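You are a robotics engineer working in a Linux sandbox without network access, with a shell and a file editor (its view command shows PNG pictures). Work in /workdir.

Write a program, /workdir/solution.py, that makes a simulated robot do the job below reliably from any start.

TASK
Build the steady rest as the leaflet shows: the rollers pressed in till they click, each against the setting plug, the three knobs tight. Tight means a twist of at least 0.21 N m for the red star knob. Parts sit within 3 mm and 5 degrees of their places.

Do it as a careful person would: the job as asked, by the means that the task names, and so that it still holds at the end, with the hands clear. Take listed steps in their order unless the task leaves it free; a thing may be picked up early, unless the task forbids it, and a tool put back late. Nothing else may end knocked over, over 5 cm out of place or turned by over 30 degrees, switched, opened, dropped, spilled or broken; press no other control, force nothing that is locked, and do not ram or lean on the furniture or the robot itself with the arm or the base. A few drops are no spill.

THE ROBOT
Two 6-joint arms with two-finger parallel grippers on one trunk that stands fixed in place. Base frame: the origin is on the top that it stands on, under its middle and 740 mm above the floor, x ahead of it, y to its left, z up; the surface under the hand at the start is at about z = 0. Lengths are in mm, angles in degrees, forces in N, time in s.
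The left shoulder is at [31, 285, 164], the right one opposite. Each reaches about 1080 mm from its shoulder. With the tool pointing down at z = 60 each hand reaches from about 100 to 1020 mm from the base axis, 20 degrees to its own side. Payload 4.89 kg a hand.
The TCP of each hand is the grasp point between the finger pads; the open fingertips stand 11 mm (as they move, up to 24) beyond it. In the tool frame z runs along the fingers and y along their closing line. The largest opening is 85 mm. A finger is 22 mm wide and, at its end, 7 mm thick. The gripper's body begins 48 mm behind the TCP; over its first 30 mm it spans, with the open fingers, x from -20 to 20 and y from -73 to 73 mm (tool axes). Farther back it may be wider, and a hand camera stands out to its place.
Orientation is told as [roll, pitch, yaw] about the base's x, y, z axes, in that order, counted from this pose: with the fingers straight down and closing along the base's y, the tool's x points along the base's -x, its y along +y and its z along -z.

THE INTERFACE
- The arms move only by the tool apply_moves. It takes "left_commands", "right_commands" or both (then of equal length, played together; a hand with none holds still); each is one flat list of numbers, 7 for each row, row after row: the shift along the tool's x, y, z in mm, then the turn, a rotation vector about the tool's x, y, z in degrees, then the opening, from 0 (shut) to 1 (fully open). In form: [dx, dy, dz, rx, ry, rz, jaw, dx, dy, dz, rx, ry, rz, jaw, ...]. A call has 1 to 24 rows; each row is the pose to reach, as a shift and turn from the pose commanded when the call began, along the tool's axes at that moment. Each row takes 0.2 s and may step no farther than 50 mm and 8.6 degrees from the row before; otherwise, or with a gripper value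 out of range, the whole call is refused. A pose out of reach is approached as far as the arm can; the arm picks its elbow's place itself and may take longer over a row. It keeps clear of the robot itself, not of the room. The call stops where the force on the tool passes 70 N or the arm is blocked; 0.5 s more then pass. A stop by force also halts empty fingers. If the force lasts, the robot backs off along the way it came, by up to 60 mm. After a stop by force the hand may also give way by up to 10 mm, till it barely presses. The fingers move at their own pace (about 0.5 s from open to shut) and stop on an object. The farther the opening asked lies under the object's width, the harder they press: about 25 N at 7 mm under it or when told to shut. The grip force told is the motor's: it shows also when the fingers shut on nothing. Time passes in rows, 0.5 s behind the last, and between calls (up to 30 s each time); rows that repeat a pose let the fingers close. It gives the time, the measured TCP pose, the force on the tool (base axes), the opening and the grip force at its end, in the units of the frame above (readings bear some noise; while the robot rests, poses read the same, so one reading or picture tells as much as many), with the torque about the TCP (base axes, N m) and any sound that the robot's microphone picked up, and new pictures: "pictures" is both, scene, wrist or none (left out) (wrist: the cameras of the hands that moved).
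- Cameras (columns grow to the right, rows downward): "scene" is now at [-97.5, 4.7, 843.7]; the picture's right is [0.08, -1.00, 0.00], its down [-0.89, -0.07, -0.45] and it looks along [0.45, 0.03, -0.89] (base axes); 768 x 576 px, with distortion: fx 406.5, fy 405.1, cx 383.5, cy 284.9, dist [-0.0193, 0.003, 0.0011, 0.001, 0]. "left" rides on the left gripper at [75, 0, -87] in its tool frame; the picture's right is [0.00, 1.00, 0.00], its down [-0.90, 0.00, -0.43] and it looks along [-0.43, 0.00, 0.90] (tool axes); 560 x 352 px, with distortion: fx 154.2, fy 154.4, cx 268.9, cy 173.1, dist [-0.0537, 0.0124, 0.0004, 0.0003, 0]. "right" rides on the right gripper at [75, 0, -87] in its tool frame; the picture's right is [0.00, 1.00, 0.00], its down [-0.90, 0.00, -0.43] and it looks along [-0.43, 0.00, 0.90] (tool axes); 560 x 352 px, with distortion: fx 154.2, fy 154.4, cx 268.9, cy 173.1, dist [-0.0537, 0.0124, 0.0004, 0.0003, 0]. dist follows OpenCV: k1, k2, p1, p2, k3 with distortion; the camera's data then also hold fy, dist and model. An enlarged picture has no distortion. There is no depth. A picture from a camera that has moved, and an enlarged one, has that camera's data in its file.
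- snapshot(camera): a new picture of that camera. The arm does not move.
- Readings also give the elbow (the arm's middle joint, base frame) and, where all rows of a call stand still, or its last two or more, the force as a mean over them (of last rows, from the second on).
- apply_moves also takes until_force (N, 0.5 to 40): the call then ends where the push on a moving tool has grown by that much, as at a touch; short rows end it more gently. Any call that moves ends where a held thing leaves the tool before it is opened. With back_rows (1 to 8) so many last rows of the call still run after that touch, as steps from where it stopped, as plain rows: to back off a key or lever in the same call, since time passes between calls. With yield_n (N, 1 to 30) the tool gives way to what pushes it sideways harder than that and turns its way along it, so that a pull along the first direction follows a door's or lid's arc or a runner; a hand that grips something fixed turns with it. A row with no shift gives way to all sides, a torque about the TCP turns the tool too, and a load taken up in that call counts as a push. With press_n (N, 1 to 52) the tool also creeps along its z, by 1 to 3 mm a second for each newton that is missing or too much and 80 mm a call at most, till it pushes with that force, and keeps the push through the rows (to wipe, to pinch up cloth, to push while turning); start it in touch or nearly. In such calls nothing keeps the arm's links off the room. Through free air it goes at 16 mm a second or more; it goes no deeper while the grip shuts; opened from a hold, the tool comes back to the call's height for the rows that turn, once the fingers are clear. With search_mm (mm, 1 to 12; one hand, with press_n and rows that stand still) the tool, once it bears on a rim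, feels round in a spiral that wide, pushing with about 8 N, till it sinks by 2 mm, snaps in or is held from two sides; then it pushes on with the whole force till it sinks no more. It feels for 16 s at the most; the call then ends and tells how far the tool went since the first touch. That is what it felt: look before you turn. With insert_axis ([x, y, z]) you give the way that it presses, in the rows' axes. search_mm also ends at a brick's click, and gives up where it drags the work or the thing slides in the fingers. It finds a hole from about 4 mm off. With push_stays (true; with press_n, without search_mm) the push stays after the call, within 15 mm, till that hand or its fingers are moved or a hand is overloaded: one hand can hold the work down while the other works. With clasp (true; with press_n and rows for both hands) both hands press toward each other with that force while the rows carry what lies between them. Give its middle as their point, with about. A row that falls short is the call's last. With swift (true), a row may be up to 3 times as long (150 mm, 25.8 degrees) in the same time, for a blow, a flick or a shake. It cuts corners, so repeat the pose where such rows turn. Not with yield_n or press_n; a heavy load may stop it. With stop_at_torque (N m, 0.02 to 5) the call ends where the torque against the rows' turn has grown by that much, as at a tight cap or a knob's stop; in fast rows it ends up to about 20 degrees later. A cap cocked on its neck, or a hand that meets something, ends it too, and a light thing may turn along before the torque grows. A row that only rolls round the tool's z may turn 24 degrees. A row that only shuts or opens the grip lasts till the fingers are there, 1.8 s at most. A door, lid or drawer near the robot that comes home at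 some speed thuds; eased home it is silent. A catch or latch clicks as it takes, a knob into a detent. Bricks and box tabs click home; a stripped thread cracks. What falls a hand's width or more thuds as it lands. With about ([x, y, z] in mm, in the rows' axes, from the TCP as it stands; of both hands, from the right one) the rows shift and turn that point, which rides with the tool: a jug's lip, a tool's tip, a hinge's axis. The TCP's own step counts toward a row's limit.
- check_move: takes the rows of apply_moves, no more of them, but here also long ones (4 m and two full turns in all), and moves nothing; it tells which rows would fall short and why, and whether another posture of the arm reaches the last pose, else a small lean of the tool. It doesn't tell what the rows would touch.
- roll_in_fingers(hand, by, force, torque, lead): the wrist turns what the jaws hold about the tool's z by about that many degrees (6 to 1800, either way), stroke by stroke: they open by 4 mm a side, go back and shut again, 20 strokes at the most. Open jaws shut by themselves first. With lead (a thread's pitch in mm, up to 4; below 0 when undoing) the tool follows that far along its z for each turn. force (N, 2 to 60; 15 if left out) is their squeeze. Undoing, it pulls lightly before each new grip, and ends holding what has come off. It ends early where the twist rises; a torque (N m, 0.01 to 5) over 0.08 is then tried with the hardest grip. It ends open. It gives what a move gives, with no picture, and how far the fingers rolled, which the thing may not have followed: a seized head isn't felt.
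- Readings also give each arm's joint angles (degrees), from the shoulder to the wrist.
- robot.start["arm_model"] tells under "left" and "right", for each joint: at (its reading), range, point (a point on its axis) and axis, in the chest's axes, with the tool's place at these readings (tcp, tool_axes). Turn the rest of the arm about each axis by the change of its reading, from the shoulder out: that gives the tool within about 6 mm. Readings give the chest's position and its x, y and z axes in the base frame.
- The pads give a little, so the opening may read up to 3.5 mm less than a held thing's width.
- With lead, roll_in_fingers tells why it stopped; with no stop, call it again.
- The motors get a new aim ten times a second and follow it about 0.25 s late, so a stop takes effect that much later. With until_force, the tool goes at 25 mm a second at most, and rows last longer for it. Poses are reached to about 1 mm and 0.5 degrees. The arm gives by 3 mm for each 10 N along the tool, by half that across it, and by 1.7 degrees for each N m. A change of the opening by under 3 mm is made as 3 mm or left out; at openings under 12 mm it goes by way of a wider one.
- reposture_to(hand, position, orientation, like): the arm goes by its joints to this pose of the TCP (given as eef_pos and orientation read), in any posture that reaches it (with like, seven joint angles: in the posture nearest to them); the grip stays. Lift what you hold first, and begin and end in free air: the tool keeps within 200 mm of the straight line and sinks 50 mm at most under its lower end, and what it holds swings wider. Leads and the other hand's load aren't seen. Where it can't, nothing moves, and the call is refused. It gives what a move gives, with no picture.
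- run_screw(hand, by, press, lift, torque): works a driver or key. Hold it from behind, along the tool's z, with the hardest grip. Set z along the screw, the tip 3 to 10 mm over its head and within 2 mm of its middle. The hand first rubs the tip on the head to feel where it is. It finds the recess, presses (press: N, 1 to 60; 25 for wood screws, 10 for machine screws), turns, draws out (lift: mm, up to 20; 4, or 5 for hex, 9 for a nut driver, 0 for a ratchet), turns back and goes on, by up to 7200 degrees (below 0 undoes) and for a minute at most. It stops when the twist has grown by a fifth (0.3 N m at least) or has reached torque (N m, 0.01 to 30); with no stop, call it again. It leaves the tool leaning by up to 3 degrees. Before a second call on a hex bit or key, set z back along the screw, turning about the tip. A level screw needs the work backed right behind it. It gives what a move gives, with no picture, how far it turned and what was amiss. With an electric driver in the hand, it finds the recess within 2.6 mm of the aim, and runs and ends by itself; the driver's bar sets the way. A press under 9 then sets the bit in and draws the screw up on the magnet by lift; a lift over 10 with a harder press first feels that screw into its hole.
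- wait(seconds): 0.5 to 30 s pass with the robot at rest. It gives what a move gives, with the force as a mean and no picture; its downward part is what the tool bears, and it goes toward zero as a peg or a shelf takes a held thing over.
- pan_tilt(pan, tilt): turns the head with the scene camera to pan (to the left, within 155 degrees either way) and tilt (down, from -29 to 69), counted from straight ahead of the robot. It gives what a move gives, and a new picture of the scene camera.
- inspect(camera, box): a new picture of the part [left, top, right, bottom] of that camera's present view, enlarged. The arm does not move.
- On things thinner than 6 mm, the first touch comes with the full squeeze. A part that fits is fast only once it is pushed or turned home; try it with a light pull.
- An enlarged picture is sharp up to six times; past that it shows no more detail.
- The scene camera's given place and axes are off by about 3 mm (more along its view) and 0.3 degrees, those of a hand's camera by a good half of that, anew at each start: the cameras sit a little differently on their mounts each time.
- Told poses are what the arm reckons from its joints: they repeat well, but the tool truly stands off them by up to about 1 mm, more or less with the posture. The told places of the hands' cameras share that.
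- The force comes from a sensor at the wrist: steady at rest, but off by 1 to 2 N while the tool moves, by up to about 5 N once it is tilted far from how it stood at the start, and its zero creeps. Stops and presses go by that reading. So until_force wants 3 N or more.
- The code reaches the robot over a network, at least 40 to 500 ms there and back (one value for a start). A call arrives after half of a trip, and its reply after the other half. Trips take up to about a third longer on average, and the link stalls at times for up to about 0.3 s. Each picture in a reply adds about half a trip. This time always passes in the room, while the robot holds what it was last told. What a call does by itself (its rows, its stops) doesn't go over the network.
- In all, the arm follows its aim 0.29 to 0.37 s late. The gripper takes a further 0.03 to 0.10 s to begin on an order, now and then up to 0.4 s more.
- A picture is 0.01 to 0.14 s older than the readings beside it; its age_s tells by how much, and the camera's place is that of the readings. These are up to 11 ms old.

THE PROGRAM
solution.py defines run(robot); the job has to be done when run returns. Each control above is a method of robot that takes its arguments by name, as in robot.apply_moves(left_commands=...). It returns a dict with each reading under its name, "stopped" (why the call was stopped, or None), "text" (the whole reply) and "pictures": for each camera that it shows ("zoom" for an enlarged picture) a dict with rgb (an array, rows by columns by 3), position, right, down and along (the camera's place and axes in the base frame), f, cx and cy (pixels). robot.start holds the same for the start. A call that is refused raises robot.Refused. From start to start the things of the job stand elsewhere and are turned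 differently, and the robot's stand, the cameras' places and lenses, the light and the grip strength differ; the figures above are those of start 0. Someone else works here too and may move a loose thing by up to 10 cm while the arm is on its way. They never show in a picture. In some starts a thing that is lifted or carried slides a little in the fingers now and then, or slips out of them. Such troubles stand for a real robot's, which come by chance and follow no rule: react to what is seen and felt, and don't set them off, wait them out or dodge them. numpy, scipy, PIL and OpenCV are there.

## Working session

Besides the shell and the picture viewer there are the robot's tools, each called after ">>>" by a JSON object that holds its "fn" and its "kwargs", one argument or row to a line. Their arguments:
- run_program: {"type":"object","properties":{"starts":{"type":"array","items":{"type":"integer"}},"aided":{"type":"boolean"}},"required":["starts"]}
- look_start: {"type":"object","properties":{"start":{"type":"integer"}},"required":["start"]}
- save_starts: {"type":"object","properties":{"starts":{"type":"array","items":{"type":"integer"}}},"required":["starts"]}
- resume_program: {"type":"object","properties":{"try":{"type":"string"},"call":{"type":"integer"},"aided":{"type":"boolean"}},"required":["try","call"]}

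Start 0 reads:
clock: 0.0
left_eef_pos: [530.7, 182.6, 285.1]
left_orientation: [0.0, -0.1, 0.0]
left_force: [0.0, 0.0, 0.0]
left_ft_torque: [0.0, 0.0, 0.0]
left_gripper_width: 85.3
left_finger_force: 0.1
left_joint angles: [12.0, 3.0, 0.0, 96.0, 99.1, 90.0, 12.1]
left_elbow: [79.9, 407.8, 588.1]
right_eef_pos: [614.7, -420.5, 301.8]
right_orientation: [0.0, 0.0, 0.0]
right_force: [0.0, 0.0, 0.0]
right_ft_torque: [0.0, 0.0, 0.0]
right_gripper_width: 85.3
right_finger_force: 0.0
right_joint angles: [-14.0, 6.5, 0.0, 89.7, 96.3, 90.0, -14.0]
right_elbow: [108.9, -424.9, 585.9]
chest position: [0.0, -0.0, 163.8]
chest axes: [[1.0, 0.0, 0.0], [0.0, 1.0, 0.0], [0.0, 0.0, 1.0]]
head pan, tilt: [4.4, 63.4]
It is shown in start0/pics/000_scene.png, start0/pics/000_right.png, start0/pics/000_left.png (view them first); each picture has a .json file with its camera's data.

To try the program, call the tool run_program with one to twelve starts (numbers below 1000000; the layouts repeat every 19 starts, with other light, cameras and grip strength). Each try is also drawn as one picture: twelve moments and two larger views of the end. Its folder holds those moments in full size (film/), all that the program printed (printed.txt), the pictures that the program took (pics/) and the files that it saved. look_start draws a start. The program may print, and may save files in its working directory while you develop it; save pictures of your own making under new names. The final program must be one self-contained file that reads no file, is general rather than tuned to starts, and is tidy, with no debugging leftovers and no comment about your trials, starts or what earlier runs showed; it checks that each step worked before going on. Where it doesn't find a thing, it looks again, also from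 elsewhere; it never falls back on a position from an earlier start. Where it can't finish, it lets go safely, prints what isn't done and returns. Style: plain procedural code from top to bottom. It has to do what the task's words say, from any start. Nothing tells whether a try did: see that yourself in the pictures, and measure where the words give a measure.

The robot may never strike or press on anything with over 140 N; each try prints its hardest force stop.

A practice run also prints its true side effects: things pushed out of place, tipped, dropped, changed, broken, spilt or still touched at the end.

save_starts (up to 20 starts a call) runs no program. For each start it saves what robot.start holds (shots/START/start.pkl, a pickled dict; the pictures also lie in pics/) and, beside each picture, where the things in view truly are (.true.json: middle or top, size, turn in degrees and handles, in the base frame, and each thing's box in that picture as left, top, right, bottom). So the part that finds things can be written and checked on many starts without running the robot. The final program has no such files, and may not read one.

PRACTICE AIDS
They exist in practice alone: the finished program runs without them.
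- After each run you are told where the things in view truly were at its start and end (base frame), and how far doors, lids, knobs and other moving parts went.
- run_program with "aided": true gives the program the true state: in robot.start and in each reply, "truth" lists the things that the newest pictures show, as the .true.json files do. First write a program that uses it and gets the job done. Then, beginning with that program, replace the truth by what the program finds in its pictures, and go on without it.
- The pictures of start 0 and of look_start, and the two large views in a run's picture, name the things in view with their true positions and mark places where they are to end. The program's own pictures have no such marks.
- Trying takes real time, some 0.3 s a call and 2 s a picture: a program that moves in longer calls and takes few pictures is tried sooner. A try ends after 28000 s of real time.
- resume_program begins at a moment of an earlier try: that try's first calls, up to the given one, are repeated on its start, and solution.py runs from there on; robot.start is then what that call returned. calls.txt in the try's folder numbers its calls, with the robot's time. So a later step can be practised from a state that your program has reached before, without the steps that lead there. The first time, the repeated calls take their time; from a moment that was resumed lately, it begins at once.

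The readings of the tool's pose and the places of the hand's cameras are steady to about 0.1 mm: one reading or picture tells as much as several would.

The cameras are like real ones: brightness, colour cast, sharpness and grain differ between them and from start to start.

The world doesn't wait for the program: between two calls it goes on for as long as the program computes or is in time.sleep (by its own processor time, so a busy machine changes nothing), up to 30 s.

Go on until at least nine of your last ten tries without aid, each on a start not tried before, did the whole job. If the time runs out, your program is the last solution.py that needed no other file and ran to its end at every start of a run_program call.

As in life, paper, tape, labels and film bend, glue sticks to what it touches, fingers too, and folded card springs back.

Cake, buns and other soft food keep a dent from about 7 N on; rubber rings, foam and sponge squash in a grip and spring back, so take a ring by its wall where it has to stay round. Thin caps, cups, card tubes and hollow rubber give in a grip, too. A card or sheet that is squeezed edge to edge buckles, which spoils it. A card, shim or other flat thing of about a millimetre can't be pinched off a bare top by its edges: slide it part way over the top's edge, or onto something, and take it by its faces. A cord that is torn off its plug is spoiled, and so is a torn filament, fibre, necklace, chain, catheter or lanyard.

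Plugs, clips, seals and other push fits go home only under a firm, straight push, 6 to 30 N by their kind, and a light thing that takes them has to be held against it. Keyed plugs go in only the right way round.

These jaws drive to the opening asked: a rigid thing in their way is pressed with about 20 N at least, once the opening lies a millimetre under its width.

```bash
cd /workdir; ls -laR . | head -50; cat start0/pics/*.json; nproc; free -g; python3 -c "import sys,numpy,scipy,cv2,PIL; print(sys.version,numpy.__version__,scipy.__version__,cv2.__version__,PIL.__version__)"
```

```text
.:
total 16
drwxr-xr-x  4 agent agent 4096 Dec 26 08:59 .
drwxr-xr-x 22 root  root  4096 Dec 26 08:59 ..
drwxr-xr-x  2 agent agent 4096 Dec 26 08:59 pics
drwxr-xr-x  3 agent agent 4096 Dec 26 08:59 start0

./pics:
total 8
drwxr-xr-x 2 agent agent 4096 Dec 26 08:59 .
drwxr-xr-x 4 agent agent 4096 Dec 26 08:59 ..

./start0:
total 12
drwxr-xr-x 3 agent agent 4096 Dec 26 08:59 .
drwxr-xr-x 4 agent agent 4096 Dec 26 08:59 ..
drwxr-xr-x 2 agent agent 4096 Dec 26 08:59 pics

./start0/pics:
total 1148
drwxr-xr-x 2 agent agent   4096 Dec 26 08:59 .
drwxr-xr-x 3 agent agent   4096 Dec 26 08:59 ..
-rw-r--r-- 1 agent agent    272 Jan  1  1970 000_left.json
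-rw-r--r-- 1 agent agent 270138 Jan  1  1970 000_left.png
-rw-r--r-- 1 agent agent    267 Jan  1  1970 000_right.json
-rw-r--r-- 1 agent agent 267145 Jan  1  1970 000_right.png
-rw-r--r-- 1 agent agent    267 Jan  1  1970 000_scene.json
-rw-r--r-- 1 agent agent 610628 Jan  1  1970 000_scene.png
{"position": [456.0, 182.7, 372.4], "right": [0.0003, 1.0, -0.0003], "down": [0.9017, -0.0002, 0.4324], "along": [0.4324, -0.0005, -0.9017], "f": 154.2, "cx": 268.9, "cy": 173.1, "fy": 154.4, "dist": [-0.0537, 0.0124, 0.0004, 0.0003, 0], "model": "radial", "age_s": 0.029}{"position": [539.5, -420.6, 388.6], "right": [0.0014, 1.0, 0.0], "down": [0.9018, -0.0012, 0.432], "along": [0.432, -0.0006, -0.9018], "f": 154.2, "cx": 268.9, "cy": 173.1, "fy": 154.4, "dist": [-0.0537, 0.0124, 0.0004, 0.0003, 0], "model": "radial", "age_s": 0.034}{"position": [-97.5, 4.7, 843.7], "right": [0.076, -0.9971, 0.0], "down": [-0.8913, -0.0679, -0.4483], "along": [0.447, 0.0341, -0.8939], "f": 406.5, "cx": 383.5, "cy": 284.9, "fy": 405.1, "dist": [-0.0193, 0.003, 0.0011, 0.001, 0], "model": "radial", "age_s": 0.021}2
               total        used        free      shared  buff/cache   available
Mem:               3           0           3           0           0           3
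Swap:              0           0           0
3.13.15 (main, Aug  5 2026, 12:25:43) [GCC 15.3.0] 2.3.5 1.16.1 4.12.0 12.3.0
```

View /workdir/start0/pics/000_scene.png

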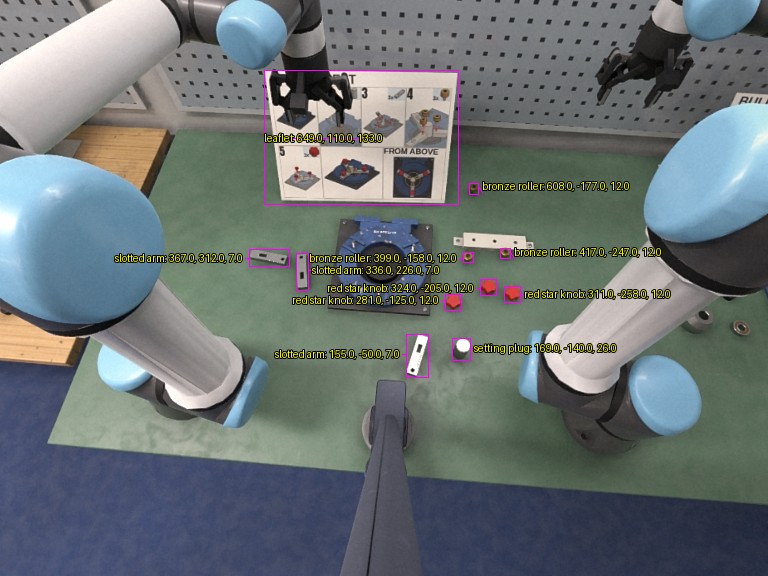

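View /workdir/start0/pics/000_right.png

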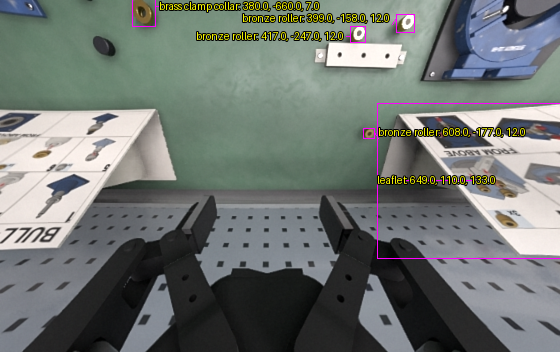

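View /workdir/start0/pics/000_left.png

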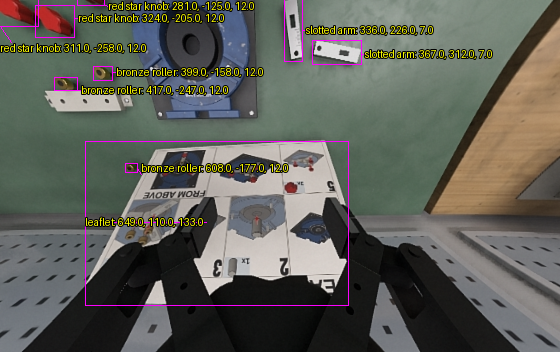

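>>> {"fn": "save_starts", "kwargs": {
  "starts": [0,1,2,3,4,5,6,7,8,9,10,11,12,13,14,15,16,17,18]
}}

```text
shots/0: start.pkl, pics/000_scene.true.json, pics/000_right.true.json, pics/000_left.true.json
shots/1: start.pkl, pics/000_scene.true.json, pics/000_right.true.json, pics/000_left.true.json
shots/2: start.pkl, pics/000_scene.true.json, pics/000_right.true.json, pics/000_left.true.json
shots/3: start.pkl, pics/000_scene.true.json, pics/000_right.true.json, pics/000_left.true.json
shots/4: start.pkl, pics/000_scene.true.json, pics/000_right.true.json, pics/000_left.true.json
shots/5: start.pkl, pics/000_scene.true.json, pics/000_right.true.json, pics/000_left.true.json
shots/6: start.pkl, pics/000_scene.true.json, pics/000_right.true.json, pics/000_left.true.json
shots/7: start.pkl, pics/000_scene.true.json, pics/000_right.true.json, pics/000_left.true.json
shots/8: start.pkl, pics/000_scene.true.json, pics/000_right.true.json, pics/000_left.true.json
shots/9: start.pkl, pics/000_scene.true.json, pics/000_right.true.json, pics/000_left.true.json
shots/10: start.pkl, pics/000_scene.true.json, pics/000_right.true.json, pics/000_left.true.json
shots/11: start.pkl, pics/000_scene.true.json, pics/000_right.true.json, pics/000_left.true.json
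shots/12: start.pkl, pics/000_scene.true.json, pics/000_right.true.json, pics/000_left.true.json
shots/13: start.pkl, pics/000_scene.true.json, pics/000_right.true.json, pics/000_left.true.json
shots/14: start.pkl, pics/000_scene.true.json, pics/000_right.true.json, pics/000_left.true.json
shots/15: start.pkl, pics/000_scene.true.json, pics/000_right.true.json, pics/000_left.true.json
shots/16: start.pkl, pics/000_scene.true.json, pics/000_right.true.json, pics/000_left.true.json
shots/17: start.pkl, pics/000_scene.true.json, pics/000_right.true.json, pics/000_left.true.json
shots/18: start.pkl, pics/000_scene.true.json, pics/000_right.true.json, pics/000_left.true.json
```

```bash
cd /workdir; ls -la shots/0 shots/0/pics; cat shots/0/pics/000_scene.true.json; echo; python3 -c "
import pickle
d=pickle.load(open('shots/0/start.pkl','rb'))
for k,v in d.items():
    if k=='pictures':
        for c,p in v.items(): print(c,{a:(b if a!='rgb' else b.shape) for a,b in p.items()})
    else: print(k,repr(v))
"
```

```text
shots/0:
total 2468
drwxr-xr-x  3 agent agent    4096 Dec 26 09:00 .
drwxr-xr-x 21 agent agent    4096 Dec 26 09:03 ..
drwxr-xr-x  2 agent agent    4096 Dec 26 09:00 pics
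-rw-r--r--  1 agent agent 2514834 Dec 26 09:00 start.pkl

shots/0/pics:
total 1176
drwxr-xr-x 2 agent agent   4096 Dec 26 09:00 .
drwxr-xr-x 3 agent agent   4096 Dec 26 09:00 ..
-rw-r--r-- 1 agent agent    272 Jan  1  1970 000_left.json
-rw-r--r-- 1 agent agent 266627 Jan  1  1970 000_left.png
-rw-r--r-- 1 agent agent   1933 Jan  1  1970 000_left.true.json
-rw-r--r-- 1 agent agent    267 Jan  1  1970 000_right.json
-rw-r--r-- 1 agent agent 266697 Jan  1  1970 000_right.png
-rw-r--r-- 1 agent agent   1834 Jan  1  1970 000_right.true.json
-rw-r--r-- 1 agent agent    267 Jan  1  1970 000_scene.json
-rw-r--r-- 1 agent agent 628253 Jan  1  1970 000_scene.png
-rw-r--r-- 1 agent agent   2013 Jan  1  1970 000_scene.true.json
{"time_s": 0.0, "things": [{"name": "setting plug", "centre": [169.0, -140.0, 26.0], "size": [30.0, 30.0, 52.0], "yaw": -123.0, "tilt": 0, "foot_top_z": [0.0, 52.0], "box": [452, 338, 470, 360]}, {"name": "slotted arm", "centre": [155.0, -50.0, 7.0], "size": [88.0, 22.0, 14.0], "yaw": -14.0, "tilt": 0, "foot_top_z": [0.0, 14.0], "box": [406, 334, 428, 377]}, {"name": "slotted arm", "centre": [367.0, 312.0, 7.0], "size": [88.0, 22.0, 14.0], "yaw": 82.0, "tilt": 0, "foot_top_z": [0.0, 14.0], "box": [249, 249, 289, 266]}, {"name": "slotted arm", "centre": [336.0, 226.0, 7.0], "size": [88.0, 22.0, 14.0], "yaw": -169.0, "tilt": 0, "foot_top_z": [0.0, 14.0], "box": [296, 253, 308, 290]}, {"name": "bronze roller", "centre": [399.0, -158.0, 12.0], "size": [22.0, 22.0, 24.0], "yaw": -180.0, "tilt": 0, "foot_top_z": [0.0, 24.0], "box": [463, 252, 473, 262]}, {"name": "red star knob", "centre": [281.0, -125.0, 12.0], "size": [30.0, 30.0, 24.0], "yaw": -56.0, "tilt": 0, "foot_top_z": [0.0, 24.0], "box": [445, 294, 461, 310]}, {"name": "bronze roller", "centre": [608.0,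 -177.0, 12.0], "size": [22.0, 22.0, 24.0], "yaw": 46.0, "tilt": 0, "foot_top_z": [0.0, 24.0], "box": [469, 183, 478, 194]}, {"name": "red star knob", "centre": [324.0, -205.0, 12.0], "size": [30.0, 30.0, 24.0], "yaw": 5.0, "tilt": 0, "foot_top_z": [0.0, 24.0], "box": [480, 279, 496, 295]}, {"name": "bronze roller", "centre": [417.0, -247.0, 12.0], "size": [22.0, 22.0, 24.0], "yaw": 69.0, "tilt": 0, "foot_top_z": [0.0, 24.0], "box": [500, 248, 510, 258]}, {"name": "red star knob", "centre": [311.0, -258.0, 12.0], "size": [30.0, 30.0, 24.0], "yaw": -140.0, "tilt": 0, "foot_top_z": [0.0, 24.0], "box": [504, 286, 520, 302]}, {"name": "leaflet", "centre": [649.0, 110.0, 133.0], "size": [420.0, 193.0, 265.0], "yaw": -87.0, "tilt": 0, "foot_top_z": [0.0, 265.0], "box": [264, 70, 458, 204]}, {"name": "brass clamp collar", "centre": [380.0, -660.0, 7.0], "size": [34.0, 34.0, 14.0], "yaw": -90.0, "tilt": 0, "foot_top_z": [0.0, 15.0]}]}
stopped None
text 'clock: 0.0\nleft_eef_pos: [530.7, 182.6, 285.1]\nleft_orientation: [0.0, -0.1, 0.0]\nleft_force: [0.0, 0.0, 0.0]\nleft_ft_torque: [0.0, 0.0, 0.0]\nleft_gripper_width: 85.3\nleft_finger_force: 0.1\nleft_joint angles: [12.0, 3.0, 0.0, 96.0, 99.1, 90.0, 12.1]\nleft_elbow: [79.9, 407.8, 588.1]\nright_eef_pos: [614.7, -420.5, 301.8]\nright_orientation: [0.0, 0.0, 0.0]\nright_force: [0.0, 0.0, 0.0]\nright_ft_torque: [0.0, 0.0, 0.0]\nright_gripper_width: 85.3\nright_finger_force: 0.0\nright_joint angles: [-14.0, 6.5, 0.0, 89.7, 96.3, 90.0, -14.0]\nright_elbow: [108.9, -424.9, 585.9]\nchest position: [0.0, -0.0, 163.8]\nchest axes: [[1.0, 0.0, 0.0], [0.0, 1.0, 0.0], [0.0, 0.0, 1.0]]\nhead pan, tilt: [4.4, 63.4]'
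clock 0.0
left_eef_pos [530.7, 182.6, 285.1]
left_orientation [0.0, -0.1, 0.0]
left_force [0.0, 0.0, 0.0]
left_ft_torque [0.0, 0.0, 0.0]
left_gripper_width 85.3
left_finger_force 0.1
left_joint angles [12.0, 3.0, 0.0, 96.0, 99.1, 90.0, 12.1]
left_elbow [79.9, 407.8, 588.1]
right_eef_pos [614.7, -420.5, 301.8]
right_orientation [0.0, 0.0, 0.0]
right_force [0.0, 0.0, 0.0]
right_ft_torque [0.0, 0.0, 0.0]
right_gripper_width 85.3
right_finger_force 0.0
right_joint angles [-14.0, 6.5, 0.0, 89.7, 96.3, 90.0, -14.0]
right_elbow [108.9, -424.9, 585.9]
chest position [0.0, -0.0, 163.8]
chest axes [[1.0, 0.0, 0.0], [0.0, 1.0, 0.0], [0.0, 0.0, 1.0]]
head pan, tilt [4.4, 63.4]
scene {'position': array([-97.5,   4.7, 843.7]), 'right': array([ 0.076 , -0.9971,  0.    ]), 'down': array([-0.8913, -0.0679, -0.4483]), 'along': array([ 0.447 ,  0.0341, -0.8939]), 'f': 406.5, 'cx': 383.5, 'cy': 284.9, 'fy': 405.1, 'dist': array([-0.0193,  0.003 ,  0.0011,  0.001 ,  0.    ]), 'model': 'radial', 'age_s': 0.021, 'rgb': (576, 768, 3)}
right {'position': array([ 539.5, -420.6,  388.6]), 'right': array([0.0014, 1.    , 0.    ]), 'down': array([ 0.9018, -0.0012,  0.432 ]), 'along': array([ 4.320e-01, -6.000e-04, -9.018e-01]), 'f': 154.2, 'cx': 268.9, 'cy': 173.1, 'fy': 154.4, 'dist': array([-0.0537,  0.0124,  0.0004,  0.0003,  0.    ]), 'model': 'radial', 'age_s': 0.034, 'rgb': (352, 560, 3)}
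left {'position': array([456. , 182.7, 372.4]), 'right': array([ 3.e-04,  1.e+00, -3.e-04]), 'down': array([ 9.017e-01, -2.000e-04,  4.324e-01]), 'along': array([ 4.324e-01, -5.000e-04, -9.017e-01]), 'f': 154.2, 'cx': 268.9, 'cy': 173.1, 'fy': 154.4, 'dist': array([-0.0537,  0.0124,  0.0004,  0.0003,  0.    ]), 'model': 'radial', 'age_s': 0.029, 'rgb': (352, 560, 3)}
arm_model {'left': {'at': [12.04, 3.02, 0.0, 95.99, 99.08, 89.99, 12.08], 'range': [[-170.0, 170.0], [-95.0, 112.0], [0.0, 0.0], [2.0, 164.0], [-66.0, 273.0], [-170.0, 170.0], [-175.0, 175.0]], 'point': [[60.0, 420.0, 0.0], [31.2, 285.0, 0.0], [31.2, 285.0, 0.0], [80.4, 408.5, 424.4], [459.1, 327.7, 363.1], [432.6, 203.5, 363.1], [530.5, 182.6, 263.2]], 'axis': [[0.0, 0.0, -1.0], [0.2086, 0.978, 0.0], [0.0, 0.0, 0.0], [0.2086, 0.978, 0.0], [-0.2086, -0.978, 0.0], [0.978, -0.2086, 0.0013], [-0.0012, 0.0005, 1.0]], 'slides': [False, False, False, False, False, False, False], 'tcp': [530.7, 182.5, 121.1], 'tool_axes': [[-1.0, -0.0007, -0.0012], [-0.0007, 1.0, -0.0005], [0.0012, -0.0005, -1.0]]}, 'right': {'at': [-14.02, 6.54, 0.0, 89.68, 96.26, 90.02, -13.99], 'range': [[-170.0, 170.0], [-95.0, 112.0], [0.0, 0.0], [2.0, 164.0], [-66.0, 273.0], [-170.0, 170.0], [-175.0, 175.0]], 'point': [[60.0, -420.0, 0.0], [93.4, -286.1, 0.0], [93.4, -286.1, 0.0], [108.7, -424.9, 422.3], [486.8, -519.4, 379.8], [517.5, -396.2, 379.8], [614.6, -420.4, 279.9]], 'axis': [[0.0, 0.0, 1.0], [0.2423, 0.9702, 0.0], [0.0, 0.0, 0.0], [0.2423, 0.9702, 0.0], [-0.2423, -0.9702, 0.0], [-0.9702, 0.2423, -0.0007], [0.0006, -0.0004, -1.0]], 'slides': [False, False, False, False, False, False, False], 'tcp': [614.7, -420.5, 137.8], 'tool_axes': [[-1.0, 0.0007, -0.0006], [0.0007, 1.0, -0.0004], [0.0006, -0.0004, -1.0]]}}
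```

```bash
cd /workdir; mkdir -p view; python3 -c "
from PIL import Image
for k,rng in enumerate([range(0,6),range(6,12),range(12,18)]):
    M=Image.new('RGB',(768*3,576*2))
    for j,i in enumerate(rng):
        M.paste(Image.open(f'shots/{i}/pics/000_scene.png'),(768*(j%3),576*(j//3)))
    M.save(f'view/m{k}.png')
"
```

```text
(no output)
```

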